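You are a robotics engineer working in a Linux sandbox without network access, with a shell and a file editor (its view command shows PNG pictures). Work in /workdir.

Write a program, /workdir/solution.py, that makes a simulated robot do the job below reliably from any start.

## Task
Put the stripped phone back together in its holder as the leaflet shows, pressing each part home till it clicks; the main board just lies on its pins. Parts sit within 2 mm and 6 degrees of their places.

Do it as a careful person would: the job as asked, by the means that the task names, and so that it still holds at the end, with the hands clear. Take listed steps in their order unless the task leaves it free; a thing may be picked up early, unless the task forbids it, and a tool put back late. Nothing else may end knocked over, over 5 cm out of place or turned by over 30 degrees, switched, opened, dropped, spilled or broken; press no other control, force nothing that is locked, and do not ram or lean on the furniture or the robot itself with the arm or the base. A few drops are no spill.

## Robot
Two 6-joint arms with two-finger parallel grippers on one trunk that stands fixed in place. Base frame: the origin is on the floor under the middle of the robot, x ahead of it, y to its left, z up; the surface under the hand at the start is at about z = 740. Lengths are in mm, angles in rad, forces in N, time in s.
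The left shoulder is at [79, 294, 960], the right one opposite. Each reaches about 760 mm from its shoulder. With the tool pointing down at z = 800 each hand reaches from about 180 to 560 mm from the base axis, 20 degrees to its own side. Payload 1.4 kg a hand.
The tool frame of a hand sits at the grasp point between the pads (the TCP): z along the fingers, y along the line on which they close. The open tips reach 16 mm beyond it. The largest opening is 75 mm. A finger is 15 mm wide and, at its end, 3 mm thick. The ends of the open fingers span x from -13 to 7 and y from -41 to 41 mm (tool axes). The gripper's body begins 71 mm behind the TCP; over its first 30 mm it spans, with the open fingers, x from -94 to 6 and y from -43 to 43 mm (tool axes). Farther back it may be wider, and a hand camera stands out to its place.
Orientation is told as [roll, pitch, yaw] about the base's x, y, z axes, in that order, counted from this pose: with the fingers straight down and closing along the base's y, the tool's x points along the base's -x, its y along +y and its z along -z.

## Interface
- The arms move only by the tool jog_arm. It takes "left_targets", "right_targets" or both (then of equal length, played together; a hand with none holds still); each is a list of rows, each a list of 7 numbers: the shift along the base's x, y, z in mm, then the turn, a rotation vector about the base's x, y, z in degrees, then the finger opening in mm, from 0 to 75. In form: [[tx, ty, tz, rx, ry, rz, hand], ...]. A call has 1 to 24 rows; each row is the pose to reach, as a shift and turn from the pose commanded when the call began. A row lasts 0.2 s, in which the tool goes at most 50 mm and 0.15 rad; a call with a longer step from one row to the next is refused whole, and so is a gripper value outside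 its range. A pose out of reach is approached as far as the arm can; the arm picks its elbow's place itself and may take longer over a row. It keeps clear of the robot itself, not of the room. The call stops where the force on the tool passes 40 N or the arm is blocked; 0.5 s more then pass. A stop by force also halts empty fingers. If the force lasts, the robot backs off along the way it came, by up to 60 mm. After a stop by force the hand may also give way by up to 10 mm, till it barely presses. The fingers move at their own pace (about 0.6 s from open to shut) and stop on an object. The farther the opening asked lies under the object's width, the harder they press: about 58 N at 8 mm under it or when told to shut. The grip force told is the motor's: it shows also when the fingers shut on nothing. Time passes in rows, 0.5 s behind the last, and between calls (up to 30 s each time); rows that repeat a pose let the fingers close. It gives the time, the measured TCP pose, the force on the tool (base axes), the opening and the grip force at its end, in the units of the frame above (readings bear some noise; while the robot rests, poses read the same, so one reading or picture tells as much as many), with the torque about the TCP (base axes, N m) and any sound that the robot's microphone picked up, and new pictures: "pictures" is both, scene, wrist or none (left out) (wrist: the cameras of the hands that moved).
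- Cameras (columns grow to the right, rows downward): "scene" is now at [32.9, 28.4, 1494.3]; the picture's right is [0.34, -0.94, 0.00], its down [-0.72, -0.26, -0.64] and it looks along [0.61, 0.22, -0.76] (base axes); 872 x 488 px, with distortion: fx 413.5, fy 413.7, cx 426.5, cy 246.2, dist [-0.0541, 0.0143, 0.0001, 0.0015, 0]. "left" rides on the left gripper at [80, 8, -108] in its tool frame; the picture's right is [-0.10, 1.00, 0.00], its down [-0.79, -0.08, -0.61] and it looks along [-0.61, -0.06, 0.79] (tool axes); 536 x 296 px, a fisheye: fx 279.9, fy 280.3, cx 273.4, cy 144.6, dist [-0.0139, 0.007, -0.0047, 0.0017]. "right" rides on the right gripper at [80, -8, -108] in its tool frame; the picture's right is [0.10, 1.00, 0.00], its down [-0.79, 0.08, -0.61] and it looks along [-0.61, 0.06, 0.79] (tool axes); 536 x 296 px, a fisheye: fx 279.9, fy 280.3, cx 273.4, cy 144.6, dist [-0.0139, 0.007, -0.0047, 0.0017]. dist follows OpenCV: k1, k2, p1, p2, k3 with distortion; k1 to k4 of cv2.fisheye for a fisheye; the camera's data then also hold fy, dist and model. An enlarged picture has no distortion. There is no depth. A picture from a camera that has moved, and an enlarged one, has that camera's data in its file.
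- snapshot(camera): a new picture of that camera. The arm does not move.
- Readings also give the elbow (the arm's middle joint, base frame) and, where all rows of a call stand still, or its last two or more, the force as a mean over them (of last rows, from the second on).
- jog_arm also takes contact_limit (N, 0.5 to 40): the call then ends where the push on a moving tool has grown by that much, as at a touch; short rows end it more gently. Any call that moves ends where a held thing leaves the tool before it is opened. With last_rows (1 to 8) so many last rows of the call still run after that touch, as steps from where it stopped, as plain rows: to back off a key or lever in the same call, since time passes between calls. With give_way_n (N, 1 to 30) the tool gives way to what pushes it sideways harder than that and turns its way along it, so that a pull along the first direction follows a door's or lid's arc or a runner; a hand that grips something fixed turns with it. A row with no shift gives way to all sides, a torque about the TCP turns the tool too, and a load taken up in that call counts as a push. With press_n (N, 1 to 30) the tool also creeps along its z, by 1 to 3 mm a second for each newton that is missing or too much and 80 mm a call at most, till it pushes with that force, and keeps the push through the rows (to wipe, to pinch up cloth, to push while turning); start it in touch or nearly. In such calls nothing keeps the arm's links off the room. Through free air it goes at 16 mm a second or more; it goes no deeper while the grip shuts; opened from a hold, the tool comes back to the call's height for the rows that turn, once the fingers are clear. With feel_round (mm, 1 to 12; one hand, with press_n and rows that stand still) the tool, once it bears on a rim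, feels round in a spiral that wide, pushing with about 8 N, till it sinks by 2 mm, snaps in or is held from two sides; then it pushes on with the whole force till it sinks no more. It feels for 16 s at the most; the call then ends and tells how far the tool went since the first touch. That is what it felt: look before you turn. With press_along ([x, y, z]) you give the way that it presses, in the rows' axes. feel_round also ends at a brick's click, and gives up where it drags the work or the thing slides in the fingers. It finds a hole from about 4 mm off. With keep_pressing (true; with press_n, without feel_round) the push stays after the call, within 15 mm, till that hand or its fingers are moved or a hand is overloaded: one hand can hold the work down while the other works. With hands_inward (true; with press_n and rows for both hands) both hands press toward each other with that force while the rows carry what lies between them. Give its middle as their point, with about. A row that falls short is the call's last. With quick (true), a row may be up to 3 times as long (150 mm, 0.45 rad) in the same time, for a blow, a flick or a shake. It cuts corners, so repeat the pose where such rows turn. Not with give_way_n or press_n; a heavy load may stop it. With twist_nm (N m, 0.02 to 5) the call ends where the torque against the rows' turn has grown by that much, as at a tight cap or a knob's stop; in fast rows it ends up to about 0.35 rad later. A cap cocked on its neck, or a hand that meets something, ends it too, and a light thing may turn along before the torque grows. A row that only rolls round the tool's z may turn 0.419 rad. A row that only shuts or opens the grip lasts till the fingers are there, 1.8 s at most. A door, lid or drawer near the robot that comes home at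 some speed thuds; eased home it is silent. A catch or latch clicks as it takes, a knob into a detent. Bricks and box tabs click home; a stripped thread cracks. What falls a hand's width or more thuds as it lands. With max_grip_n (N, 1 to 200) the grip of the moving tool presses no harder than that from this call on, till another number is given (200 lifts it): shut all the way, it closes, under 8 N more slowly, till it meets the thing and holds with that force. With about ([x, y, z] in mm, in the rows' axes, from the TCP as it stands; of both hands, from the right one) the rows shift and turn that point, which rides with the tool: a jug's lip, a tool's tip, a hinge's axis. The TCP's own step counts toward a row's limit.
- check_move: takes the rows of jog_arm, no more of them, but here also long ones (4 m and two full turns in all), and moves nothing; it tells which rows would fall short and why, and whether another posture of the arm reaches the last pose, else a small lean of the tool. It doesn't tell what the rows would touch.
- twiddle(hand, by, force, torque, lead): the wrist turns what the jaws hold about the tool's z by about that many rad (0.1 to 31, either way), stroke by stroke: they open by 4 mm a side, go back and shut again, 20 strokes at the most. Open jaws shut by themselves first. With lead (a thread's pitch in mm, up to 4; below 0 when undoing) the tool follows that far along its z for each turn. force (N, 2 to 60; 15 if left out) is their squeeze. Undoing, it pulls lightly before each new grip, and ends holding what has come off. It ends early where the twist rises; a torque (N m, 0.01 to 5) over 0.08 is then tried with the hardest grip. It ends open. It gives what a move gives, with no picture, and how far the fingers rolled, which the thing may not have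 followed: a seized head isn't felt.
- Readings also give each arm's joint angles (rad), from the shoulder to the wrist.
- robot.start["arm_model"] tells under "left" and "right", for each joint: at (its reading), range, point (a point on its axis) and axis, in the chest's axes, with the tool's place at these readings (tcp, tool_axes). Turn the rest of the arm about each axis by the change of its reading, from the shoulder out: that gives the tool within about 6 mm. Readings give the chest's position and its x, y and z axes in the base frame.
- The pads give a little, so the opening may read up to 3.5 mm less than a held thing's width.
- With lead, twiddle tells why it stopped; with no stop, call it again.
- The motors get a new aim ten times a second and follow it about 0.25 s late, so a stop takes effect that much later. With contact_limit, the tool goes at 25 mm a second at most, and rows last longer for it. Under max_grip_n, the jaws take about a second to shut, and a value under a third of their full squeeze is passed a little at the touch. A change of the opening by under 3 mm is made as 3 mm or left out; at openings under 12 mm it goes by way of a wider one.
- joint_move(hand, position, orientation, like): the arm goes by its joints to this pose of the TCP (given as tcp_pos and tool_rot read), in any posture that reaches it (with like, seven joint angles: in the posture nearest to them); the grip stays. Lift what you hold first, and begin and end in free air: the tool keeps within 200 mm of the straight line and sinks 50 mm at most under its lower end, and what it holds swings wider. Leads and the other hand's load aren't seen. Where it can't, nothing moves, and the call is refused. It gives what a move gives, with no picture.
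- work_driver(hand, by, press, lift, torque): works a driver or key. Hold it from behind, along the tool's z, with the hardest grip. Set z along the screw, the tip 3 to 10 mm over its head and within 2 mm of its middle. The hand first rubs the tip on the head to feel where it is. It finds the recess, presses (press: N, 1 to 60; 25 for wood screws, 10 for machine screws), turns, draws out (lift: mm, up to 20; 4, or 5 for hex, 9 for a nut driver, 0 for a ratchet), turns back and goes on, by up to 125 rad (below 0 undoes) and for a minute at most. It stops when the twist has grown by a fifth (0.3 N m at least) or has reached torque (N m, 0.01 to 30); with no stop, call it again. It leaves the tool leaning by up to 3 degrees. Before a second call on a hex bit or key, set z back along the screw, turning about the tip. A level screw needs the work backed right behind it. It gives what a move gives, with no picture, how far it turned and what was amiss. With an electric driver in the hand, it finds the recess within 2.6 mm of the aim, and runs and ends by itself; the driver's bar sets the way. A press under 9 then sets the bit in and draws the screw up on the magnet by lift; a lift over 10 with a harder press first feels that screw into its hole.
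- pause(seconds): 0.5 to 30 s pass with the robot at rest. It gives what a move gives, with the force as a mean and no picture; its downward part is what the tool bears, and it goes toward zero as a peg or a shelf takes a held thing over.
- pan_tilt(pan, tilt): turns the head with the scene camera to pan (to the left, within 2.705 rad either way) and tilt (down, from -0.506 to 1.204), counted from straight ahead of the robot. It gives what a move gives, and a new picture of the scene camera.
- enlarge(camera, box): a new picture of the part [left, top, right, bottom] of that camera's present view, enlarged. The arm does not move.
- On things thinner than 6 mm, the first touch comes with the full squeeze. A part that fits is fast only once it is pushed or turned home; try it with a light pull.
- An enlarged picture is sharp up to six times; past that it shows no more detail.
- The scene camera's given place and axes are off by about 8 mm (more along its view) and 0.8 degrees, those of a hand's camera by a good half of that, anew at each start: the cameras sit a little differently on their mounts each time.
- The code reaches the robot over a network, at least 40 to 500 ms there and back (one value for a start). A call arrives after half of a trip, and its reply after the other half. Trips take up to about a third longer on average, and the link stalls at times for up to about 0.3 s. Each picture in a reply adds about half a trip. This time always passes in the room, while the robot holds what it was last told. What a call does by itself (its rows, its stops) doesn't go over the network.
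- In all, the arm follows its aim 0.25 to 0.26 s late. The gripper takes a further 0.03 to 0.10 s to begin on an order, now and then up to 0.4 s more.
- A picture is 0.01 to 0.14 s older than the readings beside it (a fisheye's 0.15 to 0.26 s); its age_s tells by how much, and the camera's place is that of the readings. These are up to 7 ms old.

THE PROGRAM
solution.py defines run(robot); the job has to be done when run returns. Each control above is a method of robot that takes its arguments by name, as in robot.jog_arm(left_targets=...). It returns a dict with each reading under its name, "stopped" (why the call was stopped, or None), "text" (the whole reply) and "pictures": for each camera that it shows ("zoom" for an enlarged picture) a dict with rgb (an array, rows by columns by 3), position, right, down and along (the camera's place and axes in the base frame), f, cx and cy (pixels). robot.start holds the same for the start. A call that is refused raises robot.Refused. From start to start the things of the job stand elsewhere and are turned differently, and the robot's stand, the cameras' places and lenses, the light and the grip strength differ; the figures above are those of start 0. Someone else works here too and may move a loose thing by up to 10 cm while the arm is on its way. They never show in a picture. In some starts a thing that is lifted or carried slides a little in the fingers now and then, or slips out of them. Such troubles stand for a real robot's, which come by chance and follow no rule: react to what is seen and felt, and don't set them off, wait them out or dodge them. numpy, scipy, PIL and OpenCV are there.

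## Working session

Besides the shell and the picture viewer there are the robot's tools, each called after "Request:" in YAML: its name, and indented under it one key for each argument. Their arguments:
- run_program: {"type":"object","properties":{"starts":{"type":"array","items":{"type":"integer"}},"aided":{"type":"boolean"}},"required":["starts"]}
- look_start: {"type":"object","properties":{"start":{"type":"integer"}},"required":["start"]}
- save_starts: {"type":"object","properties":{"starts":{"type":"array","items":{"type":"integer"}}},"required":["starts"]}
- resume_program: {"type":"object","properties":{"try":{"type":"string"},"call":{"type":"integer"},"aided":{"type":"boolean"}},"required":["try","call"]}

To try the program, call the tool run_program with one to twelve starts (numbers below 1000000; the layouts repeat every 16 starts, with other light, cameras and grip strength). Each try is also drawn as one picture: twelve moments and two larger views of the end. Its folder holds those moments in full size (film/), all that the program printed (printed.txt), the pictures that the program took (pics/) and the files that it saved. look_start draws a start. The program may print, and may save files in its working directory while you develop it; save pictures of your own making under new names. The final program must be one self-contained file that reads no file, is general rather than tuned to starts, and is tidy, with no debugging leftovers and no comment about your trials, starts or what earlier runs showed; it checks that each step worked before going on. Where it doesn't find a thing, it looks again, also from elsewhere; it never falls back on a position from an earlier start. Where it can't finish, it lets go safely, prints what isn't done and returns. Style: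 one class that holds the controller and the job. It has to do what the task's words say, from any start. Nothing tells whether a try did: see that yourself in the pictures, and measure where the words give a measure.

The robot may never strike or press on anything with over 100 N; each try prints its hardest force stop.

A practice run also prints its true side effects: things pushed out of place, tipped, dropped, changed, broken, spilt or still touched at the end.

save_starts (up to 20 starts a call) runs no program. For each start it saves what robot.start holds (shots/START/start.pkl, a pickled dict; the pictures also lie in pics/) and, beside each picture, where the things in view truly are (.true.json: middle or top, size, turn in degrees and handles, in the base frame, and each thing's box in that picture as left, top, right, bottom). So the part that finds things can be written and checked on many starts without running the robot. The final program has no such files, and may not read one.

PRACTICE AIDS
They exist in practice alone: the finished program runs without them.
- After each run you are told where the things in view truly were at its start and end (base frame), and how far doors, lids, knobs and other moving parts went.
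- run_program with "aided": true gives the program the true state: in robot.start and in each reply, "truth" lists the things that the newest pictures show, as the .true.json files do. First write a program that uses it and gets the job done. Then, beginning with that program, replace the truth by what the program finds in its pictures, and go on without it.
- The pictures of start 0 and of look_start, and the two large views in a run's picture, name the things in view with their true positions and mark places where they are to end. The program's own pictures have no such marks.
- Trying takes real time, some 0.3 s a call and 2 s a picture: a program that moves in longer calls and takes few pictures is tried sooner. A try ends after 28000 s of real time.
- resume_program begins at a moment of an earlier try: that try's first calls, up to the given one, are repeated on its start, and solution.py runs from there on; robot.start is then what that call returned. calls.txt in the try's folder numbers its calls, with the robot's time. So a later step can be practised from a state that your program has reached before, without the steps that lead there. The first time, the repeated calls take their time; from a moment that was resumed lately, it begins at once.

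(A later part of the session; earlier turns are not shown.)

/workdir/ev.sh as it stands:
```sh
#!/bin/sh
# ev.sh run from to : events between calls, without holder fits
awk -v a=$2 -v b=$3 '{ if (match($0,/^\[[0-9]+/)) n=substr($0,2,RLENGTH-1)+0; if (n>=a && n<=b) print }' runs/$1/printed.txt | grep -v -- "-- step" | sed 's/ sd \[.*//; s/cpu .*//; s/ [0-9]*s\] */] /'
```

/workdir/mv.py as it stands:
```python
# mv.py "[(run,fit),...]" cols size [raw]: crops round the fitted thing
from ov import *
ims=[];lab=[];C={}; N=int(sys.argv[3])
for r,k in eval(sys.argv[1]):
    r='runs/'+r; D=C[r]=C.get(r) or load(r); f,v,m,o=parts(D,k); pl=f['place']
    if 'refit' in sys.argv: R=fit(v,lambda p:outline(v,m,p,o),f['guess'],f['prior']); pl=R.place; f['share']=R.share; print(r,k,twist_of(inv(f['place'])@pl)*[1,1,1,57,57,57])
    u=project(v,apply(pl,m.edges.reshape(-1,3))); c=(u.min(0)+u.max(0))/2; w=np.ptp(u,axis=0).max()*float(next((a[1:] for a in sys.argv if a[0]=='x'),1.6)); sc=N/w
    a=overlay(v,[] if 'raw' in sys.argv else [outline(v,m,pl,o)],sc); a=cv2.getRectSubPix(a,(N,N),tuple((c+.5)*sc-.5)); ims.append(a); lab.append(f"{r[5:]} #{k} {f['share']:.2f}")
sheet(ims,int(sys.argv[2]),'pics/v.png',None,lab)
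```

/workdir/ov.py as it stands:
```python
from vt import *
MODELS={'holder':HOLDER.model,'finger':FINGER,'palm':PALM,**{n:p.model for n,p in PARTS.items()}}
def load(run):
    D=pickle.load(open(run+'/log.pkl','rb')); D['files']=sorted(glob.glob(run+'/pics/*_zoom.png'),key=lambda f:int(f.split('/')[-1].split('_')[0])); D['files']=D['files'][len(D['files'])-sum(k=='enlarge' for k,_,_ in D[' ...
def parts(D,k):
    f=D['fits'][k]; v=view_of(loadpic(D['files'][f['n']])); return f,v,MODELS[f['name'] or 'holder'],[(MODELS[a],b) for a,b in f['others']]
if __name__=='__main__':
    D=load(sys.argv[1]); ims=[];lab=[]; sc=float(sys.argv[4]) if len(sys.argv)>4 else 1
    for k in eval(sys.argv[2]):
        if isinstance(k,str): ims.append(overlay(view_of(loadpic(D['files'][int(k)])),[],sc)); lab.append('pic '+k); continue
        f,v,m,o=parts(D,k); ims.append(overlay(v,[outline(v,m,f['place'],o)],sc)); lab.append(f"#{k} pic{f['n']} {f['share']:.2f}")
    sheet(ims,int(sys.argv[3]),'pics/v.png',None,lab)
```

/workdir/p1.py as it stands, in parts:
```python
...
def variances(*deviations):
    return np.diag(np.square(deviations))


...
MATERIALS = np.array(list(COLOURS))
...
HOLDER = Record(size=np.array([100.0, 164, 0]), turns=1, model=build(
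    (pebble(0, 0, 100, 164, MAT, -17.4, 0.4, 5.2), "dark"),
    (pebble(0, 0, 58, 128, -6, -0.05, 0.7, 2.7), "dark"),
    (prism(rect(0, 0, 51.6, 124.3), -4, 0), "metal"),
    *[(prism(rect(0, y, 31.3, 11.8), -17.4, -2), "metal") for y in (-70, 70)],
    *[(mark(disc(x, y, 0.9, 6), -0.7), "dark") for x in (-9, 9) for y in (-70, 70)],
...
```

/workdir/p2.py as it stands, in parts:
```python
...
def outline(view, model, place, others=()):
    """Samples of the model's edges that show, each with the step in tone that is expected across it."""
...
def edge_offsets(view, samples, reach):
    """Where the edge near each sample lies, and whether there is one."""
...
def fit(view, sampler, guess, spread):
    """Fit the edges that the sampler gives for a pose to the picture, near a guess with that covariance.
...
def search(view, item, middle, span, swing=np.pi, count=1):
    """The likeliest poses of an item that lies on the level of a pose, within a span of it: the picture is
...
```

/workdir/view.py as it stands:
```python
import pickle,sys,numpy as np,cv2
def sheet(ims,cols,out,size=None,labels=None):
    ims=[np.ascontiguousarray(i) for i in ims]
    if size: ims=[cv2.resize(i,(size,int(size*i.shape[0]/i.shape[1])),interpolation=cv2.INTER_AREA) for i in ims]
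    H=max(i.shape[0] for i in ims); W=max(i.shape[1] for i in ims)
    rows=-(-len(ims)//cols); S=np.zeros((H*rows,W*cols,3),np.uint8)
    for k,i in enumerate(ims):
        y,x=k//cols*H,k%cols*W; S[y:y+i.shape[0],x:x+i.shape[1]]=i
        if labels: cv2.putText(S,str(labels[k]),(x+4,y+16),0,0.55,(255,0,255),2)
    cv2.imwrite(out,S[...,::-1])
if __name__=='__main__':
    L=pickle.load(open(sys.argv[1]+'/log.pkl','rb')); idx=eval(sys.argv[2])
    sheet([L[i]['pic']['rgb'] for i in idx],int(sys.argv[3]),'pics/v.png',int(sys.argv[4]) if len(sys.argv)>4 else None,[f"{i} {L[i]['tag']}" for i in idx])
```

```bash
cd /workdir && ./ev.sh 024_start16 162 240 | grep -v " H 0" | cut -c1-160; for s in 20 26 29 30 31; do echo == $s; awk '/PLAN motor/{f=1} /PLAN louds/{f=0} f' runs/024_start$s/printed.txt | grep -E "PLAN|force|HEARD|INSP" | cut -c1-150 | head -12; done
```

```text
[162] HEARD snap
[162] force [-3.26, -2.15, 16.92] [0, 119, 39, -2, 7, 2]
[164] PLAN motor left 75 -18 -0.02 from [-104.4 -55.8 -22.5 0.0 0.0 0.0] to [-17.5 -52.0 0.0 0.0 0.0 0.0] 
[168] fit#34 motor 0.93 100 [0.4 -2.2 -0.6 -0.1 0.1 0.1]
[172] lined 4 [5.6 1.3 11.1 -0.6 -1.9 0.1]
[175] lined 3 [0.4 -1.1 -0.1 0.5 -1.5 0.5]
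[177] gripped [(11.1, 6.4), (10.5, 20.2)] [0.4 -1.0 -0.1 0.5 -1.5 0.6]
[180] fit#36 motor 0.97 79 [-1.7 0.3 0.1 -0.7 0.5 0.0]
[180] seen [-1.2 2.8 14.8 0.7 -0.2 -0.0] (true [481.0, -6.0, 794.0] -91.00 1 [791.0, 797.0])
[183] lined 3 [-0.1 2.3 5.5 0.4 -0.5 -0.2]
[184] fit#38 motor 0.97 80 [0.0 -0.0 0.1 0.1 -0.2 -0.0]
[184] seen [-0.6 2.3 8.2 0.5 -0.5 -0.2] (true [481.0, -7.0, 787.0] -91.00 1 [784.0, 791.0])
[189] lined 5 [0.5 1.8 4.9 -0.4 -0.6 1.0]
[190] down [0.9 -1.7 1.4 -1.6 -1.1 1.0] [-4.4, 3.0, 7.0]
[192] fit#40 motor 0.95 81 [-0.0 0.0 -0.2 -0.2 0.2 -0.0]
[192] seen [0.4 -0.3 2.3 -1.8 -1.0 1.2] (true [478.0, -8.0, 782.0] -89.00 2 [778.0, 785.0])
[196] fit#42 motor 0.92 104 [-0.3 -0.1 0.8 -0.3 0.4 -0.0]
[196] INSPECTED [0.1 -0.4 1.8 -0.3 0.4 1.2] (0.41 1.89) (true [478.0, -8.0, 781.0] -108.00 0 [778.0, 784.0])
[200] lined 3 [1.7 3.2 10.3 1.5 -1.3 -1.0]
[201] down [1.4 -0.6 0.6 -0.2 -1.7 -0.9] [-3.0, 2.2, 6.0]
[202] force [-3.09, 1.58, 17.31] [3, 114, 45, -2, 158, 1]
[203] force [-5.73, 3.25, 21.41] [2, 134, 64, -7, 204, 3]
[204] force [-5.35, 2.78, 24.6] [3, 148, 79, -10, 241, 5]
[208] fit#44 motor 0.93 100 [0.3 0.5 0.6 -0.5 1.0 -0.0]
[208] INSPECTED [0.4 0.1 1.6 -0.5 1.0 1.2] (0.46 1.77) (true [478.0, -8.0, 781.0] -109.00 0 [778.0, 784.0])
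[212] lined 3 [1.8 3.3 9.7 0.2 -2.6 -1.4]
[213] down [1.1 -0.4 0.6 -1.2 -2.8 -1.2] [-6.2, 4.4, 6.4]
[214] force [-5.96, 2.84, 17.84] [2, 119, 41, -2, 159, 3]
[215] force [-3.98, 1.81, 21.72] [3, 145, 46, 3, 211, 4]
[216] force [-3.12, 2.01, 24.93] [3, 159, 62, -4, 248, 4]
[220] fit#46 motor 0.92 100 [0.0 -0.0 0.7 -0.2 0.6 -0.0]
[220] INSPECTED [0.5 0.1 1.7 -0.2 0.6 1.2] (0.51 1.79) (true [478.0, -8.0, 781.0] -109.00 0 [778.0, 784.0])
[224] lined 3 [0.2 1.5 5.1 -1.2 -3.8 -1.8]
[225] down [1.0 -0.9 0.9 -2.2 -4.4 -1.7] [-4.1, 3.1, 6.0]
[226] force [-4.08, 1.77, 16.63] [1, 115, 38, -3, 168, 3]
[227] force [-4.63, 1.98, 20.86] [1, 138, 52, -5, 219, 2]
[228] force [-4.92, 2.26, 24.26] [1, 153, 64, -8, 258, 3]
[233] fit#48 motor 0.92 101 [0.1 0.0 0.8 0.4 0.1 -0.0]
[233] INSPECTED [0.6 0.1 1.8 0.4 0.1 1.2] (0.57 1.82) (true [478.0, -8.0, 781.0] -110.00 0 [778.0, 784.0])
[233] PLAN motor left 75 -18 -0.02 from [-16.9 -51.9 1.8 0.4 0.1 1.2] to [-17.5 -52.0 0.0 0.0 0.0 0.0] 
[236] fit#49 motor 0.94 101 [1.0 -0.8 0.3 -0.2 0.1 0.0]
[236] lined 0 [1.6 0.4 8.1 -0.8 -0.8 -0.2]
[240] lined 4 [0.5 -1.4 0.3 4.2 -1.4 0.1]
== 20
[148 241s] PLAN motor left 75 -2 -0.02 from [-104.4 -56.4 -22.5 0.0 -0.0 -0.0] to [-17.5 -52.0 0.0 0.0 0.0 0.0] cpu 1.76
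[181 286s]   INSPECTED [0.1 -0.3 1.8 -0.1 1.0 0.5] (0.36 1.90) (true [478.0, -7.0, 781.0] -90.00 0 [778.0, 784.0])
[187 298s] HEARD snap
[187 298s]   force [-3.65, 2.2, 16.24] [0, 112, 40, 11, 77, 1]
== 26
[158 264s] PLAN motor left 75 -18 -0.02 from [-103.8 -55.8 -22.5 -0.0 0.0 0.0] to [-17.5 -52.0 0.0 0.0 0.0 0.0] cpu 1.96
[189 311s]   INSPECTED [0.3 0.1 1.8 -0.1 0.6 0.9] (0.29 1.85) (true [478.0, -8.0, 781.0] -96.00 0 [778.0, 784.0])
[195 324s]   force [-5.41, 2.66, 17.17] [1, 114, 43, 12, 153, 2]
[196 326s]   force [-2.45, 1.32, 20.85] [2, 136, 57, 15, 201, 2]
[197 327s]   force [-5.52, 2.65, 24.32] [2, 149, 77, 9, 234, 2]
[202 333s]   INSPECTED [0.5 0.1 1.8 -0.2 0.7 0.9] (0.50 1.90) (true [478.0, -8.0, 781.0] -96.00 0 [778.0, 784.0])
[207 345s]   force [-6.44, 2.92, 17.38] [4, 112, 46, 5, 161, 6]
[208 347s]   force [-4.87, 2.96, 21.3] [4, 137, 55, 11, 209, 4]
[209 348s]   force [-4.04, 2.36, 24.51] [3, 154, 66, 13, 244, 4]
[213 353s]   INSPECTED [0.5 0.1 1.9 -0.1 0.6 0.9] (0.53 1.93) (true [478.0, -8.0, 781.0] -97.00 0 [778.0, 784.0])
[216 364s]   force [-4.57, 2.45, 16.63] [4, 117, 38, 11, 168, 5]
[217 366s]   force [-6.13, 2.93, 21.31] [4, 135, 61, 4, 219, 6]
== 29
[162 240s] PLAN motor left 75 -18 -0.02 from [-105.0 -55.2 -22.5 0.0 -0.0 -0.0] to [-17.5 -52.0 0.0 0.0 0.0 0.0] cpu 1.92
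[193 281s]   INSPECTED [0.3 -0.3 1.7 -0.6 0.7 1.1] (0.34 1.81) (true [478.0, -8.0, 781.0] -89.00 0 [778.0, 784.0])
[198 292s]   force [-2.49, 1.4, 15.44] [2, 108, 42, 19, 140, 3]
[199 293s]   force [-2.89, 1.88, 20.83] [2, 130, 55, 25, 183, 2]
[200 295s]   force [-1.22, 1.13, 23.33] [2, 147, 62, 30, 218, 4]
[205 300s]   INSPECTED [0.5 -0.1 1.8 -0.4 0.5 1.1] (0.47 1.85) (true [478.0, -8.0, 781.0] -90.00 0 [778.0, 784.0])
[210 311s]   force [-6.09, 2.84, 16.63] [4, 108, 44, 13, 157, 1]
[211 312s]   force [-3.91, 1.66, 20.55] [5, 127, 64, 14, 203, 3]
[212 314s]   force [-4.06, 2.3, 23.42] [2, 146, 70, 20, 239, 1]
[216 318s]   INSPECTED [0.4 -0.0 1.7 -0.3 0.6 1.1] (0.45 1.83) (true [478.0, -8.0, 781.0] -91.00 0 [778.0, 784.0])
[219 327s]   force [-5.72, 2.29, 16.88] [2, 108, 47, 10, 155, 4]
[220 329s]   force [-3.33, 1.57, 20.77] [1, 129, 62, 13, 206, 6]
== 30
[264 413s] PLAN motor right 90 -2 0.00 from [-105.0 -55.8 -22.5 0.0 -0.0 60.0] to [-17.5 -52.0 0.0 0.0 0.0 0.0] cpu 2.53
[298 457s]   INSPECTED [0.1 -0.2 1.9 -0.1 0.8 1.0] (0.24 2.03) (true [478.0, -57.0, 781.0] -166.00 0 [778.0, 784.0])
[304 471s] HEARD snap
[304 471s]   force [0.8, 0.75, 15.21] [-2, 100, 42, -19, -61, 7]
== 31
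[463 584s] PLAN motor left 75 -2 -0.02 from [-104.4 -55.8 -22.5 0.0 0.0 -0.0] to [-17.5 -52.0 0.0 0.0 0.0 0.0] cpu 2.06
[497 630s]   INSPECTED [0.3 -0.2 1.8 -0.3 1.1 4.8] (0.31 1.94) (true [478.0, -8.0, 781.0] -84.00 0 [778.0, 784.0])
[505 644s] HEARD snap
[505 644s]   force [0.9, -0.2, 17.76] [1, 117, 50, 11, 83, 5]
```

```bash
cd /workdir && cat > pr.py <<'E'
# pr.py batch: presses with their plan, landing and outcome
import re,sys,glob
rows=[]
for r in sorted(sum((glob.glob('runs/'+a+'*') for a in sys.argv[1:]),[])):
    L=open(r+'/printed.txt').read().split('\n'); plan=None; insp=None
    for i,l in enumerate(L):
        m=re.search(r'PLAN (.*) (left|right) (-?\d+) (-?\d+) ',l)
        if m: plan=m.groups()
        if 'INSPECTED' in l: insp=re.search(r'\[(\S+ \S+ \S+)',l.split('INSPECTED')[1]).group(1)
        if '  down' in l and i+1<len(L) and ('force' in L[i+1] or 'HEARD' in L[i+1]):
            n=0; snap=False
            for x in L[i+1:i+8]:
                if 'force' in x: n+=1
                elif 'HEARD' in x: snap=snap or 'snap' in x
                else: break
            rows.append((plan[0],int(plan[3]),plan[1][0],plan[2],r[5:],'insp',insp,'down',l.split('down')[1].split(']')[0],n,'SNAP' if snap else '-')); insp=None
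for x in sorted(rows): print(*x)
E
python3 pr.py 024 | grep -v "^battery\|^back" | cut -c1-140
```

```text
Traceback (most recent call last):
  File "/workdir/pr.py", line 17, in <module>
    for x in sorted(rows): print(*x)
             ~~~~~~^^^^^^
TypeError: '<' not supported between instances of 'str' and 'NoneType'
```

```bash
cd /workdir && sed -i 's/for x in sorted(rows): print/for x in sorted(rows,key=lambda x:x[:5]): print/' pr.py && python3 pr.py 024 | awk '!/^motor -18/ || c++%6==0' | cut -c1-140
```

```text
back cover 26 l 0 024_start20 insp None down  [0.4 -0.2 -0.3 -0.1 0.7 0.0 2 SNAP
back cover 26 l 0 024_start26 insp None down  [0.4 -0.1 -0.4 0.3 0.1 -0.2 2 SNAP
back cover 42 r 0 024_start30 insp None down  [0.1 -0.0 -0.3 -0.1 -0.6 -0.1 1 SNAP
battery 10 r 0 024_start30 insp None down  [0.7 -0.7 0.1 -1.3 0.1 0.2 2 SNAP
battery 14 r 0 024_start26 insp None down  [0.2 0.2 -0.8 -0.7 -0.4 0.1 2 -
battery 14 r 0 024_start26 insp -0.3 0.5 1.4 down  [0.0 -0.7 -1.9 0.7 0.5 -5.8 2 SNAP
battery 18 r 0 024_start20 insp None down  [0.3 -0.3 -0.4 -0.7 -0.9 -0.3 2 -
battery 18 r 0 024_start20 insp 0.3 0.2 1.6 down  [0.4 -0.3 -1.4 1.1 -0.3 -4.9 1 SNAP
camera 34 l 0 024_start31 insp 0.2 0.6 1.2 down  [1.5 -1.3 -1.4 1.1 -0.6 1.7 1 SNAP
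camera 34 r 0 024_start30 insp 0.0 0.1 1.3 down  [-0.2 1.1 -1.3 0.1 -1.0 5.0 1 SNAP
camera 38 l 0 024_start16 insp 0.1 0.4 1.2 down  [0.6 1.6 -0.6 0.8 1.3 -3.0 1 SNAP
camera 38 l 0 024_start20 insp 0.2 1.0 1.1 down  [0.2 -0.0 -1.5 0.3 0.7 -1.4 1 SNAP
camera 38 l 0 024_start26 insp -0.0 0.8 1.1 down  [0.2 0.8 -1.5 0.6 1.2 -0.2 1 SNAP
camera 38 l 0 024_start29 insp 0.2 0.6 1.2 down  [0.8 0.4 -1.5 1.3 0.7 -1.0 1 SNAP
charging port 2 r 0 024_start30 insp -0.1 -0.3 1.8 down  [-0.1 -0.7 -0.7 0.9 -0.5 -7.6 2 SNAP
charging port 6 r 0 024_start26 insp -0.1 -0.1 1.5 down  [-0.2 -1.5 -1.8 0.8 -1.0 -14.3 1 SNAP
charging port 6 r 0 024_start29 insp 0.2 -0.0 1.5 down  [0.2 -1.0 -0.6 2.2 -2.2 -6.9 2 SNAP
charging port 10 r 0 024_start16 insp -0.1 -0.1 1.7 down  [-0.4 -0.8 -0.7 2.3 -1.2 -4.5 1 SNAP
charging port 10 r 0 024_start20 insp 0.0 -0.1 1.7 down  [0.4 0.2 -0.9 0.5 0.6 -6.1 1 SNAP
charging port 18 r 90 024_start31 insp -0.1 -0.1 1.0 down  [-0.2 -0.4 -1.7 -1.5 2.3 0.4 1 SNAP
earpiece 22 r 0 024_start30 insp -0.1 -0.3 1.9 down  [1.1 -0.4 -1.1 0.7 1.4 -5.3 1 SNAP
earpiece 30 r 0 024_start16 insp 0.0 0.3 1.3 down  [-0.6 -0.8 -0.6 1.2 1.1 -6.1 1 SNAP
earpiece 30 r 0 024_start20 insp 0.2 -0.1 1.5 down  [0.3 0.3 -1.6 1.6 -1.1 0.0 1 SNAP
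earpiece 30 r 0 024_start29 insp -0.1 0.0 1.4 down  [-0.5 -0.7 -1.5 1.1 -0.6 -2.0 1 SNAP
earpiece 30 r 0 024_start31 insp -0.2 0.5 1.2 down  [-0.6 0.4 -2.0 1.6 -0.7 0.7 1 SNAP
loudspeaker -10 r 90 024_start30 insp 0.8 0.3 3.9 down  [1.2 0.8 0.3 1.5 -1.8 -2.6 3 SNAP
loudspeaker -2 r 90 024_start26 insp 1.1 0.1 3.9 down  [1.0 -0.2 -1.8 -0.1 -1.0 1.0 1 SNAP
loudspeaker 2 r 90 024_start20 insp 1.4 -0.0 4.0 down  [0.4 -0.6 -0.6 -1.7 2.0 3.4 1 SNAP
loudspeaker 2 r 90 024_start31 insp 1.3 -0.1 3.7 down  [1.0 0.1 -1.2 -0.5 2.5 3.9 1 SNAP
motor -18 l 75 024_start16 insp 0.1 -0.4 1.8 down  [1.4 -0.6 0.6 -0.2 -1.7 -0.9 3 -
motor -18 l 75 024_start16 insp 0.4 0.0 1.7 down  [1.1 -1.6 0.6 1.2 -0.5 -0.9 3 -
motor -18 l 75 024_start26 insp 0.3 0.1 1.8 down  [1.1 -0.6 0.2 0.2 0.1 -0.0 3 -
motor -18 l 75 024_start26 insp 0.5 0.0 1.8 down  [0.5 -1.2 -0.1 0.6 -1.0 -2.3 3 -
motor -18 r 285 024_start29 insp -0.2 0.0 1.3 down  [-0.8 -1.2 -1.0 0.1 -0.9 0.3 3 -
motor -14 r 285 024_start16 insp -0.4 -0.2 1.6 down  [-0.5 -0.2 0.2 -1.4 1.8 -0.2 3 -
motor -14 r 285 024_start16 insp -0.3 0.1 1.4 down  [-1.2 -1.5 0.1 -3.4 2.9 -2.4 3 -
motor -14 r 285 024_start26 insp 0.1 -0.2 1.9 down  [-1.8 -1.3 -1.0 -2.5 4.8 -0.7 3 -
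motor -14 r 285 024_start26 insp -0.3 -0.1 1.4 down  [-0.6 -0.1 -0.9 -3.1 5.3 -0.2 3 -
motor -14 r 285 024_start26 insp -0.3 -0.0 1.4 down  [-0.5 -0.5 -0.7 -3.9 6.6 -0.3 3 -
motor -14 r 285 024_start29 insp -0.3 -0.2 1.3 down  [-1.3 -0.2 -0.8 0.6 0.3 2.4 3 -
motor -14 r 285 024_start29 insp -0.3 -0.1 1.3 down  [-0.5 0.0 -0.9 0.2 1.0 2.8 3 -
motor -14 r 285 024_start29 insp -0.4 -0.1 1.5 down  [-0.0 0.7 -0.3 -0.4 1.4 3.2 3 -
motor -14 r 285 024_start29 insp -0.2 -0.1 1.2 down  [-0.0 -0.8 -0.5 -0.1 1.1 2.4 3 -
motor -14 r 285 024_start29 insp -0.4 -0.0 1.5 down  [-0.3 -0.4 -0.7 -1.0 1.6 2.2 3 -
motor -10 r 285 024_start29 insp -0.3 -0.1 1.2 down  [-0.1 -0.4 -0.7 -0.7 1.6 2.8 3 -
motor -10 r 285 024_start29 insp -0.2 -0.1 1.2 down  [-0.9 -0.7 -1.0 -1.6 2.3 2.6 3 -
motor -10 r 285 024_start29 insp -0.3 -0.1 1.5 down  [-1.5 -0.8 -1.1 -2.2 3.0 2.3 3 -
motor -2 l 75 024_start20 insp 0.1 -0.3 1.8 down  [0.5 -0.3 -0.5 -1.1 -1.7 1.7 1 SNAP
motor -2 l 75 024_start31 insp 0.3 -0.2 1.8 down  [0.2 -0.3 -1.2 -2.0 -2.1 6.8 1 SNAP
motor -2 r 105 024_start26 insp 0.0 -0.0 1.9 down  [1.5 -0.3 -1.6 -0.5 -2.8 14.5 1 SNAP
motor -2 r 90 024_start30 insp 0.1 -0.2 1.9 down  [0.3 0.4 -0.1 2.3 -3.1 -5.4 1 SNAP
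shield 26 r 0 024_start30 insp 0.8 0.8 0.9 down  [-0.8 -0.1 -1.4 0.9 -2.3 2.3 1 SNAP
shield 30 r 0 024_start26 insp -0.5 0.6 1.0 down  [-0.1 0.2 -3.2 -0.7 -0.3 6.0 1 SNAP
shield 34 r 0 024_start20 insp -0.2 0.8 0.8 down  [0.6 1.3 -1.5 1.9 -3.1 0.3 1 SNAP
```

```bash
cd /workdir && awk '{ if (match($0,/^\[[0-9]+/)) n=substr($0,2,RLENGTH-1)+0; if (n>=472 && n<=496) print }' runs/024_start26/printed.txt | cut -c1-150; python3 ov.py runs/024_start26 "[$(grep -E '^\[(482|492|495) .* H ' runs/024_start26/printed.txt | sed 's/.*fit#\([0-9]*\).*/\1/' | paste -sd,)]" 2 1.3
```

```text
[472 780s]   gripped [(16.6, 6.5), (16.0, 19.8)] [-0.9 0.1 0.3 1.7 -0.6 0.1]
[472 780s] -- step loudspeaker
[475 784s]     fit#110 H 0.82 329 [-0.3 -0.9 0.6 0.1 -0.1 0.0] sd [0.11 0.02 0.25]
[475 784s]     fit#111 loudspeaker 0.82 138 [-0.8 0.0 0.7 -0.6 -0.1 -0.1] sd [0.18 0.06 0.27]
[475 784s]   seen [-2.4 5.3 16.7 0.6 -0.5 -0.2] (true [485.0, -40.0, 796.0] -90.00 0 [793.0, 799.0])
[481 791s]   lined 6 [-0.5 1.0 5.6 -0.5 -0.8 0.1]
[482 791s]     fit#112 H 0.80 228 [0.5 -0.3 0.1 -0.0 -0.0 -0.0] sd [0.12 0.03 0.23]
[482 791s]     fit#113 loudspeaker 0.86 139 [0.1 -0.0 0.3 -0.0 -0.4 -0.0] sd [0.21 0.07 0.31]
[482 791s]   seen [-0.9 1.3 8.2 -0.5 -1.1 0.1] (true [481.0, -42.0, 788.0] -90.00 1 [784.0, 791.0])
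[489 800s]   lined 7 [-1.2 1.4 5.8 -0.6 -1.1 0.9]
[490 803s]   down [0.9 -0.4 -0.0 -1.3 -1.7 0.8] [-4.6, -3.3, 5.5]
[492 804s]     fit#114 H 0.79 146 [-0.4 -0.0 -1.4 -0.1 -0.3 -0.0] sd [0.24 0.07 0.54]
[492 804s]     fit#115 loudspeaker 0.75 133 [0.7 0.2 1.3 0.0 1.2 0.2] sd [0.19 0.06 0.29]
[492 804s]   seen [2.0 0.5 4.4 -1.0 -0.3 1.1] (true [480.0, -43.0, 782.0] -89.00 2 [778.0, 785.0])
[495 807s]     fit#116 H 0.80 147 [0.5 -0.1 -0.6 -0.3 -0.3 -0.0] sd [0.17 0.05 0.36]
[495 807s]     fit#117 loudspeaker 0.85 136 [0.6 -0.1 0.9 -0.7 -1.2 0.1] sd [0.2  0.06 0.28]
[495 807s]   seen [3.1 0.5 6.2 -1.3 -1.3 1.2] (true [480.0, -43.0, 782.0] -89.00 2 [778.0, 785.0])
```

View /workdir/pics/v.png

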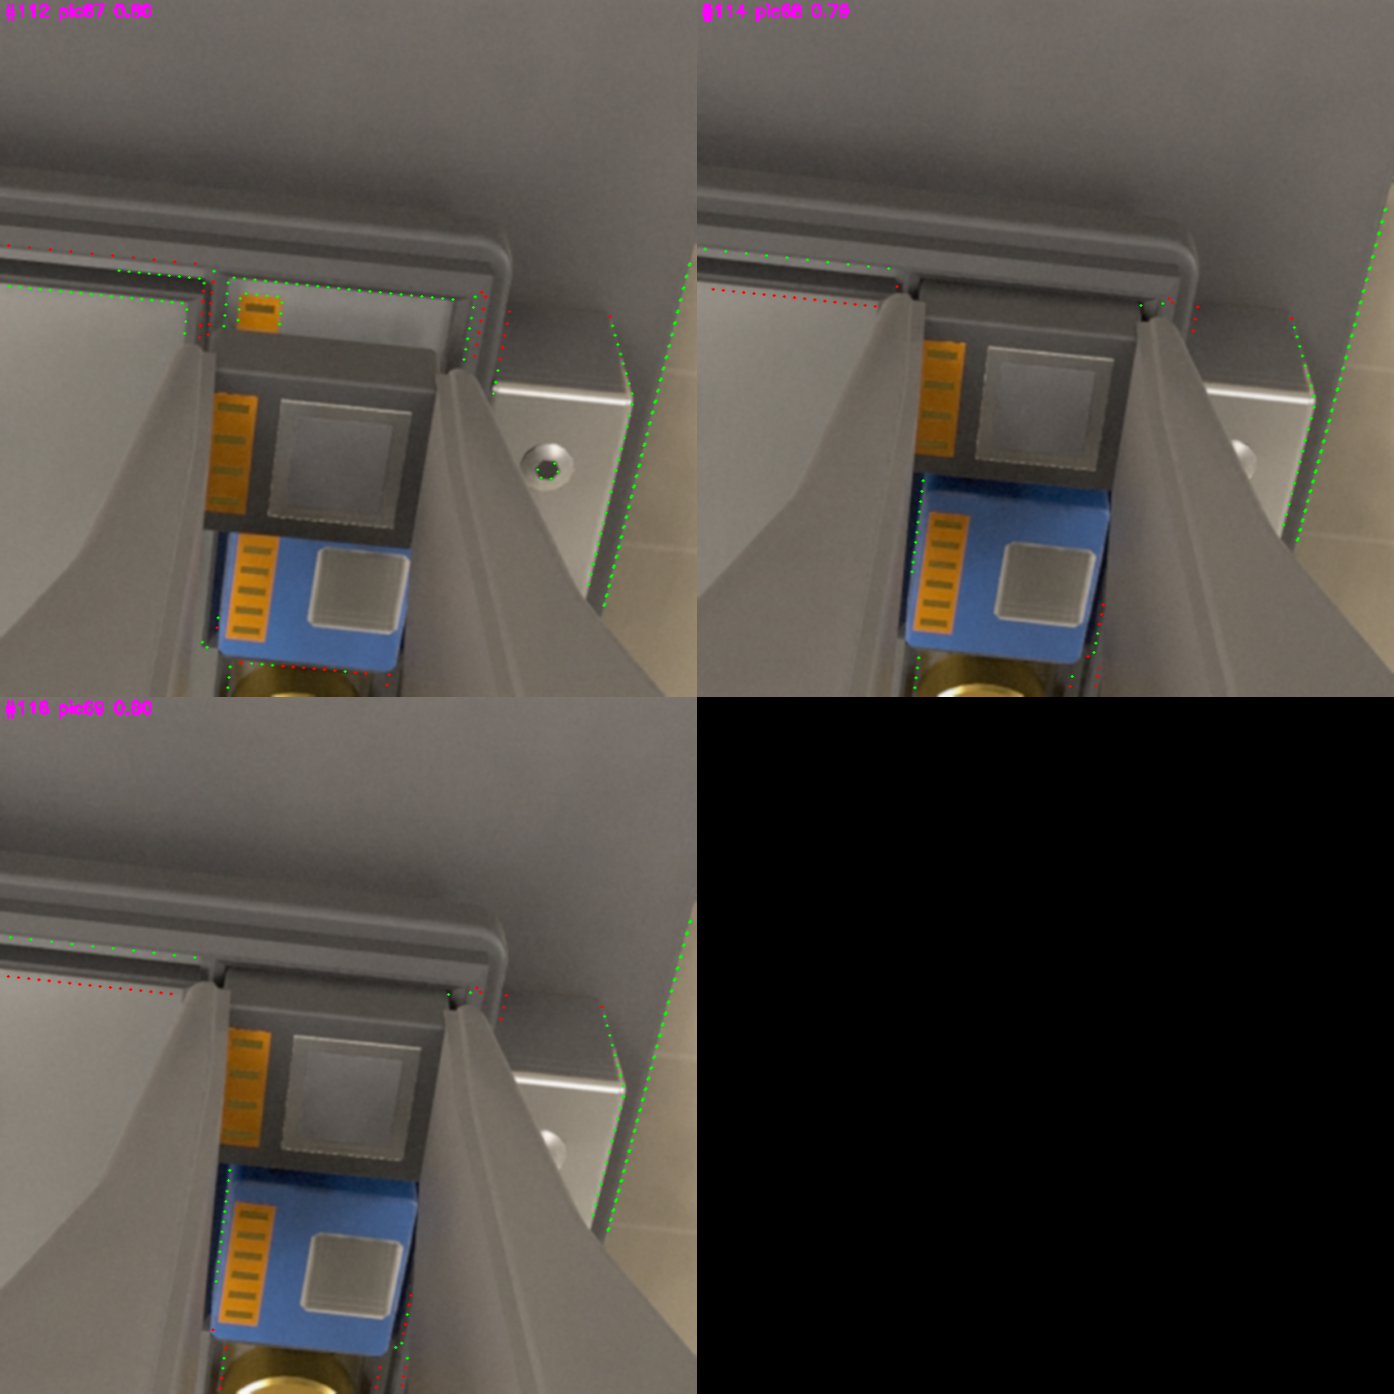

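```bash
cd /workdir && cat vt.py | head -60; cat > db2.py <<'E'
# depth bias of part models: refit with a prior that is loose along the line of sight
from ov import *
import collections
R=collections.defaultdict(list)
for run in sorted(glob.glob('runs/024_*')):
    D=load(run); seen=collections.Counter()
    for k,f in enumerate(D['fits']):
        if not f['name'] or f['share']<0.8: continue
        inhand=f['prior'][0,0]<0.5 and np.linalg.norm(f['guess'][:3,3])<175 and any(g['n']==f['n'] and not g['name'] for g in D['fits'])
        alone=not any(g['n']==f['n'] and not g['name'] for g in D['fits'])
        kind='stand' if alone else 'seat'
        if seen[f['name'],kind]>=1: continue
        seen[f['name'],kind]+=1
        f,v,m,o=parts(D,k); ray=inv(f['place'])[:3,3]/norm(f['place'][:3,3])
        p=variances(.5,.5,.5,.003,.003,.02 if f['name']!='motor' else 1e-3); p[:3,:3]+=64*np.outer(ray,ray)
        if kind=='seat': p[3,3]=p[4,4]=.03**2
        r=fit(v,lambda q:outline(v,m,q,o),f['place'],p)
        R[f['name'],kind].append((round(norm(f['guess'][:3,3])-norm(r.place[:3,3]),1),round(float(np.sqrt(ray@r.spread[:3,:3]@ray)),1)))
for k in sorted(R): print(k,'nearer by',[float(a) for a,_ in R[k]],'sd',np.mean([b for _,b in R[k]]).round(1))
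E
python3 db2.py
```

```text
exec(open('p1.py').read()+open('p2.py').read())
import pickle,sys,time,json,glob
from view import sheet
np.set_printoptions(precision=2,suppress=True,linewidth=200)
def loadrun(run):
    L=pickle.load(open(run+'/log.pkl','rb')); F=sorted(glob.glob(run+'/pics/*_zoom.png'),key=lambda f:int(f.split('/')[-1].split('_')[0]))
    for l in L:
        if 'n' in l: l['file']=F[l['n']]
    return [l for l in L if 'n' in l]
def loadpic(f):
    p={k:(np.array(v) if isinstance(v,list) else v) for k,v in json.load(open(f[:-4]+'.json')).items()}; p['rgb']=cv2.imread(f)[...,::-1].copy(); return p
def overlay(v,Ss,scale=1.0,g=0.7):
    a=cv2.resize((255*(v.rgb.clip(0,255)/255.)**g).astype(np.uint8),None,fx=scale,fy=scale,interpolation=cv2.INTER_CUBIC)
    for S in Ss:
        if not len(S.spots): continue
        un=max(1,.18*np.median(S.scale)); o,f=edge_offsets(v,S,round(3*un)); o/=un
        for u,ok in zip(S.spots,f&(np.abs(o)<1.3)): cv2.circle(a,tuple(np.round(((u+.5)*scale-.5)*16).astype(int)),14,(0,255,0) if ok else (255,0,0),-1,cv2.LINE_AA,4)
    return a
def sd(*v): return np.diag(np.square(v))
def toolT(st,h):
    T=np.eye(4); T[:3,:3]=Rotation.from_euler('xyz',st[h+'_tool_rot']).as_matrix()@np.diag([-1.,1,-1]); T[:3,3]=st[h+'_tcp_pos']; return T
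TF=pose(530,-25,776,-np.pi/2)
TR={'main board':(464,155,-80,754),'shield':(535,80,-58,754),'camera':(595,80,-108,754),'earpiece':(600,-130,-78,754),'charging port':(540,-133,-160,754),'loudspeaker':(480,-130,-65,754),'motor':(475,80,-90,754),'battery':(560,-210,-106,754),'back cover':(578,165,-90,746)}
def TP(n): x,y,a,z=TR[n]; return pose(x,y,z,np.radians(a))
('back cover', 'seat') nearer by [-0.3, -0.6, -0.1] sd 0.1
('back cover', 'stand') nearer by [0.0, -1.4, -1.3] sd 0.1
('battery', 'seat') nearer by [-0.0, -0.6, -0.3] sd 0.1
('battery', 'stand') nearer by [-1.0, -2.6, -1.4] sd 0.1
('camera', 'seat') nearer by [1.3, 0.4, -0.4, 1.3, 1.3] sd 0.4
('camera', 'stand') nearer by [-1.2, -0.3, -0.1, -0.2, -0.5, 0.1] sd 0.3
('charging port', 'seat') nearer by [0.9, 1.2, -1.1, 0.2, 1.1, 1.6] sd 0.4
('charging port', 'stand') nearer by [-1.4, -1.9, -2.6, -1.9, -2.1, -2.0] sd 0.3
('earpiece', 'seat') nearer by [-1.3, 0.5, 0.1, 0.3, 1.0, -0.3] sd 0.4
('earpiece', 'stand') nearer by [-1.0, 0.5, -0.7, -2.0, -0.9, -1.2, -0.9] sd 1.3
('loudspeaker', 'seat') nearer by [1.2, 0.4, 0.8, -0.4] sd 0.4
('loudspeaker', 'stand') nearer by [1.2, -0.6, 1.1, -1.0] sd 0.3
('main board', 'seat') nearer by [-0.7, -0.3, 0.6, 0.2] sd 0.2
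('main board', 'stand') nearer by [0.7, 0.8, 0.0, 1.0] sd 0.2
('motor', 'seat') nearer by [-0.4, -1.1, 0.5, -5.0, 2.3, -1.2] sd 0.4
('motor', 'stand') nearer by [-0.8, -1.4, -1.1, -0.7, 0.2, -1.8] sd 0.9
('shield', 'seat') nearer by [1.3, 1.0, 1.8, 2.0] sd 0.4
('shield', 'stand') nearer by [-0.0, -0.6, 1.0, 0.4] sd 0.2
```

```bash
cd /workdir && cat > he.py <<'E'
# per-edge agreement of the holder model
from ov import *
import collections
A=collections.defaultdict(lambda:[0,0,[]]); 
for run in sorted(glob.glob('runs/024_*')):
    D=load(run); ks=[k for k,f in enumerate(D['fits']) if not f['name'] and f['share']>=0.78 and f['n']>0 and norm(f['place'][:3,3])<400]
    for k in ks[::max(1,len(ks)//14)]:
        f,v,m,o=parts(D,k); S=outline(v,m,f['place'],o)
        un=max(1,.18*np.median(S.scale)); off,fo=edge_offsets(v,S,round(3*un)); ok=fo&(np.abs(off)<1.2*un)
        for e,g,x in zip(S.edge,ok,off/S.scale): A[e][0]+=1; A[e][1]+=g; A[e][2].append(x)
m=HOLDER.model; tot=sum(a[0] for a in A.values())
print(tot,sum(a[1] for a in A.values())/tot)
for e,a in sorted(A.items(),key=lambda x:x[1][1]-x[1][0])[:28]: print(m.owners[e],MATERIALS[m.materials[m.owners[e]]],m.edges[e].round(1).tolist(),a[0],'%.2f'%(a[1]/a[0]))
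E
python3 he.py; python3 ov.py runs/024_start20 "[1,'2']" 2 1.5
```

```text
50982 0.8524185006472873
23 dark [[9.4, -43.1, 2.8], [-9.4, -43.1, 2.8]] 823 0.32
3 metal [[-15.6, -75.9, -2.0], [-15.6, -64.1, -2.0]] 525 0.20
27 dark [[25.9, -41.1, 2.8], [9.1, -41.1, 2.8]] 433 0.11
35 dark [[23.4, 14.4, 2.8], [-23.4, 14.4, 2.8]] 1865 0.80
9 dark [[-27.8, -64.2, 0.0], [27.8, -64.2, 0.0]] 1182 0.70
11 dark [[26.5, 62.8, 2.5], [-26.5, 62.8, 2.5]] 839 0.58
24 dark [[-9.4, -43.1, 2.8], [-9.4, -60.9, 2.8]] 446 0.25
4 metal [[15.6, 75.9, -2.0], [-15.6, 75.9, -2.0]] 712 0.54
31 dark [[-10.1, -44.6, 2.8], [-24.9, -44.6, 2.8]] 635 0.65
34 dark [[23.4, -40.4, 2.8], [23.4, 14.4, 2.8]] 1047 0.80
2 metal [[-25.8, -62.2, 0.0], [25.8, -62.2, 0.0]] 299 0.31
2 metal [[25.8, 62.2, 0.0], [-25.8, 62.2, 0.0]] 242 0.26
0 dark [[-44.8, -82.0, -30.5], [44.8, -82.0, -30.5]] 193 0.15
10 dark [[25.8, -62.2, 2.5], [25.8, 62.2, 2.5]] 461 0.65
21 dark [[-9.4, -60.9, 2.8], [9.4, -60.9, 2.8]] 264 0.43
21 dark [[-8.3, -59.8, 2.1], [8.3, -59.8, 2.1]] 668 0.79
33 dark [[-22.8, -39.8, 2.8], [22.8, -39.8, 2.8]] 643 0.79
3 metal [[-15.6, -75.9, -17.4], [-15.6, -64.1, -17.4]] 131 0.02
0 dark [[-44.8, -81.9, -17.5], [44.8, -81.9, -17.5]] 719 0.83
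0 dark [[-44.8, -82.0, -17.8], [44.8, -82.0, -17.8]] 1404 0.92
3 metal [[15.6, -75.9, -2.0], [15.6, -64.1, -2.0]] 275 0.65
36 dark [[-23.4, 14.4, 2.8], [-23.4, -40.4, 2.8]] 1512 0.94
24 dark [[-8.3, -44.2, 2.1], [-8.3, -59.8, 2.1]] 236 0.61
39 strip [[10.0, 12.2, 0.0], [-10.0, 12.2, 0.0]] 802 0.91
32 dark [[-24.9, -44.6, 2.8], [-24.9, -59.4, 2.8]] 364 0.79
3 metal [[15.6, -64.1, -2.0], [-15.6, -64.1, -2.0]] 679 0.90
3 metal [[15.6, -75.9, -17.4], [15.6, -75.9, -2.0]] 232 0.72
18 dark [[24.4, 46.6, 2.8], [24.4, 60.4, 2.8]] 131 0.54
```

View /workdir/pics/v.png

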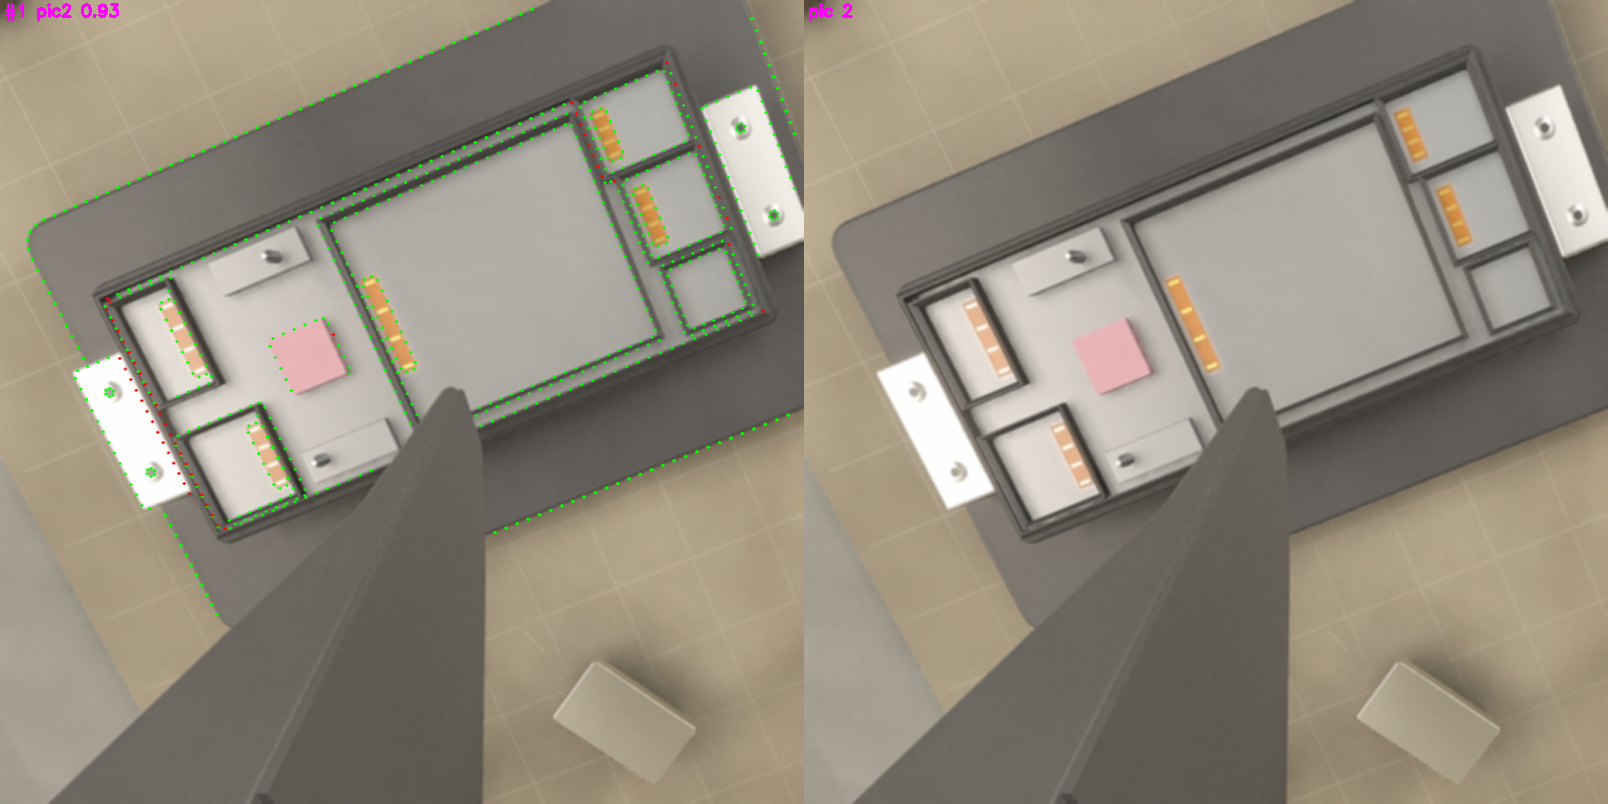

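```bash
cd /workdir && ./ev.sh 024_start31 695 815 | cut -c1-170
```

```text
[695] HEARD snap
[695] force [-5.02, -3.97, 16.29] [-1, 108, 52, -15, -44, 3]
[697] PLAN main board left 0 34 0.80 from [-180.2 -66.5 -22.5 0.0 0.0 7.5] to [0.0 28.0 2.4 0.0 0.0 0.0] 
[701] fit#169 main board 0.88 171 [-1.1 -1.5 -0.7 -0.5 0.3 2.5]
[701] lined 0 [2.9 5.9 14.8 1.5 -1.2 -2.6]
[708] lined 7 [0.4 0.4 -0.1 1.6 1.1 0.4]
[710] gripped [(47.5, 4.8), (47.1, 19.2)] [-0.0 0.5 -0.4 1.6 1.1 0.5]
[713] fit#170 H 0.95 440 [0.1 1.0 0.4 0.1 0.0 -0.1]
[713] fit#171 main board 0.90 106 [-0.0 -0.2 0.1 0.8 -1.7 -0.2]
[713] seen [-1.8 1.8 17.6 -0.2 -2.1 -0.1] (true [560.0, -23.0, 799.0] -90.00 2 [796.0, 802.0])
[718] lined 5 [2.0 2.8 9.3 0.6 -1.5 -0.3]
[719] fit#172 H 0.95 425 [-1.1 0.6 0.5 0.1 0.1 0.1]
[719] fit#173 main board 0.83 99 [-0.0 -0.2 -0.0 -1.1 -0.1 -0.3]
[719] seen [3.1 1.9 12.9 -0.5 -1.6 -0.8] (true [560.0, -28.0, 794.0] -91.00 2 [791.0, 797.0])
[725] lined 6 [1.0 1.7 5.7 -0.4 -1.1 -0.3]
[726] down [-0.8 0.3 1.1 -1.1 -0.6 -0.3] [-2.5, 1.6, 7.8]
[728] fit#174 H 0.76 376 [-0.6 0.9 -0.6 0.0 -0.0 0.0]
[728] fit#175 main board 0.83 99 [0.0 0.1 0.0 0.8 0.0 -0.2]
[728] seen [-0.1 0.4 3.3 -0.1 -0.7 -0.5] (true [559.0, -25.0, 784.0] -90.00 1 [782.0, 787.0])
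[733] fit#176 H 0.94 413 [0.5 -0.5 0.6 0.1 -0.0 0.0]
[733] fit#177 main board 0.86 136 [-0.0 0.2 -0.9 -0.6 -0.0 0.7]
[733] INSPECTED [-0.1 0.5 0.1 -0.6 -0.0 0.1] (0.54 0.25) (true [559.0, -25.0, 781.0] -90.00 0 [779.0, 783.0])
[733] PLAN shield left 0 34 0.80 from [-104.4 6.0 -22.5 0.0 0.0 30.0] to [0.0 28.0 4.0 0.0 0.0 0.0] 
[736] fit#178 shield 0.86 151 [-2.6 -0.7 -0.1 0.4 0.3 2.1]
[738] lined 2 [6.5 1.1 14.0 1.1 -1.2 -1.6]
[742] lined 4 [-0.6 0.2 -0.1 3.9 1.4 0.7]
[744] gripped [(29.7, 5.3), (29.3, 20.1)] [-0.4 -0.1 -0.1 3.9 1.4 0.7]
[747] fit#179 H 0.77 385 [1.0 0.1 0.5 0.1 -0.0 -0.2]
[747] fit#180 shield 0.67 95 [-0.4 1.1 1.2 1.3 5.5 -0.4]
[750] fit#181 shield 0.58 117 [-0.2 2.5 0.8 2.2 4.2 0.1]
[750] seen [-2.3 8.8 20.3 0.1 3.3 1.0] (true [564.0, -24.0, 804.0] -90.00 5 [801.0, 807.0])
[753] lined 3 [1.6 1.3 7.8 -2.1 2.4 0.6]
[754] fit#182 H 0.82 360 [0.2 0.1 -0.0 0.1 -0.0 0.1]
[754] fit#183 shield 0.65 88 [-0.1 -0.1 -0.3 -1.2 0.5 -0.1]
[754] seen [1.4 1.1 9.4 -3.3 2.9 0.5] (true [557.0, -27.0, 794.0] -90.00 5 [790.0, 797.0])
[763] lined 9 [1.4 1.4 5.9 -3.0 2.2 0.9]
[764] down [0.2 0.1 -0.1 -3.5 2.7 0.8] [-4.4, 4.4, 6.7]
[766] fit#184 H 0.83 335 [-1.4 0.9 0.0 -0.1 0.0 0.0]
[766] fit#185 shield 0.88 89 [-0.1 -0.7 0.4 0.3 -0.2 -0.5]
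[766] seen [1.4 -0.8 2.3 -3.0 2.4 0.2] (true [556.0, -27.0, 786.0] -90.00 5 [783.0, 789.0])
[769] fit#186 H 0.83 360 [0.1 -0.2 0.3 0.1 0.0 0.0]
[769] fit#187 shield 0.87 85 [-0.0 -0.4 0.2 0.1 -0.5 -0.5]
[769] seen [2.0 -0.4 6.2 -2.6 1.7 -0.3] (true [557.0, -27.0, 790.0] -90.00 4 [787.0, 793.0])
[771] lined 2 [0.7 0.8 4.5 -2.3 1.8 0.7]
[772] down [-0.2 1.7 -1.7 -2.5 2.3 0.6] [-9.2, 5.8, 4.9]
[774] fit#188 H 0.78 342 [-0.2 0.4 -0.5 0.0 0.1 0.1]
[774] fit#189 shield 0.91 85 [-0.0 -0.3 0.4 0.2 -0.9 -0.4]
[774] seen [0.4 1.4 1.1 -2.2 1.4 0.2] (true [559.0, -26.0, 785.0] -89.00 4 [782.0, 788.0])
[778] fit#190 H 0.82 391 [-0.3 0.1 0.4 0.1 -0.0 0.0]
[778] fit#191 shield 0.67 92 [-0.1 0.1 1.1 5.8 0.4 0.0]
[778] seen [2.1 4.2 12.7 4.4 1.2 0.2] (true [561.0, -27.0, 795.0] -89.00 3 [793.0, 798.0])
[786] lined 8 [0.2 0.9 3.8 2.7 -0.0 1.0]
[787] down [-1.0 1.3 0.0 2.5 0.4 1.0] [-10.2, 7.9, 6.3]
[789] fit#192 H 0.82 358 [-0.3 0.3 0.2 -0.0 -0.1 -0.1]
[789] fit#193 shield 0.81 85 [-0.0 -0.7 0.1 -0.9 -0.4 -0.0]
[789] seen [-0.5 1.0 2.5 1.8 -0.1 1.0] (true [559.0, -25.0, 785.0] -89.00 4 [782.0, 788.0])
[793] fit#194 H 0.75 397 [0.4 0.1 0.0 0.1 -0.0 0.1]
[793] fit#195 shield 0.81 73 [2.2 1.7 0.2 -0.2 6.9 -2.7]
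[793] INSPECTED [1.7 2.7 1.3 -0.3 6.9 -1.8] (3.18 3.11) (true [560.0, -28.0, 785.0] -100.00 3 [782.0, 788.0])
[793] PLAN shield right 90 38 0.95 from [1.7 30.7 5.3 -0.3 6.9 -1.8] to [0.0 28.0 4.0 0.0 0.0 0.0] 
[799] fit#196 shield 0.42 123 [0.5 2.6 2.7 1.1 5.8 0.7]
[800] fit#197 shield 0.67 49 [1.0 -0.7 0.5 -0.7 -3.2 -0.8]
[800] PLAN shield right 0 30 0.71 from [27.6 59.4 6.0 0.0 0.0 -2.6] to [0.0 28.0 4.0 0.0 0.0 0.0] 
[803] fit#198 shield 0.27 136 [-0.9 -2.1 -0.4 0.0 -0.1 2.1]
[804] fit#199 shield 0.84 91 [-0.0 0.1 0.4 -2.1 1.5 0.0]
[804] PLAN shield right 0 30 0.71 from [2.2 29.4 6.5 0.0 0.0 -10.1] to [0.0 28.0 4.0 0.0 0.0 0.0] 
[807] fit#200 shield 0.90 108 [2.0 1.9 -1.1 -0.9 0.9 -1.1]
[809] lined 2 [-2.7 1.4 8.5 1.5 -0.3 0.5]
[814] lined 5 [0.1 0.3 0.4 -2.7 3.8 -0.3]
```

```bash
cd /workdir && python3 mv.py "[('024_start31',k) for k in (178,180,185,189,193,195,196,200)]" 4 400 x2
```

```text
(no output)
```

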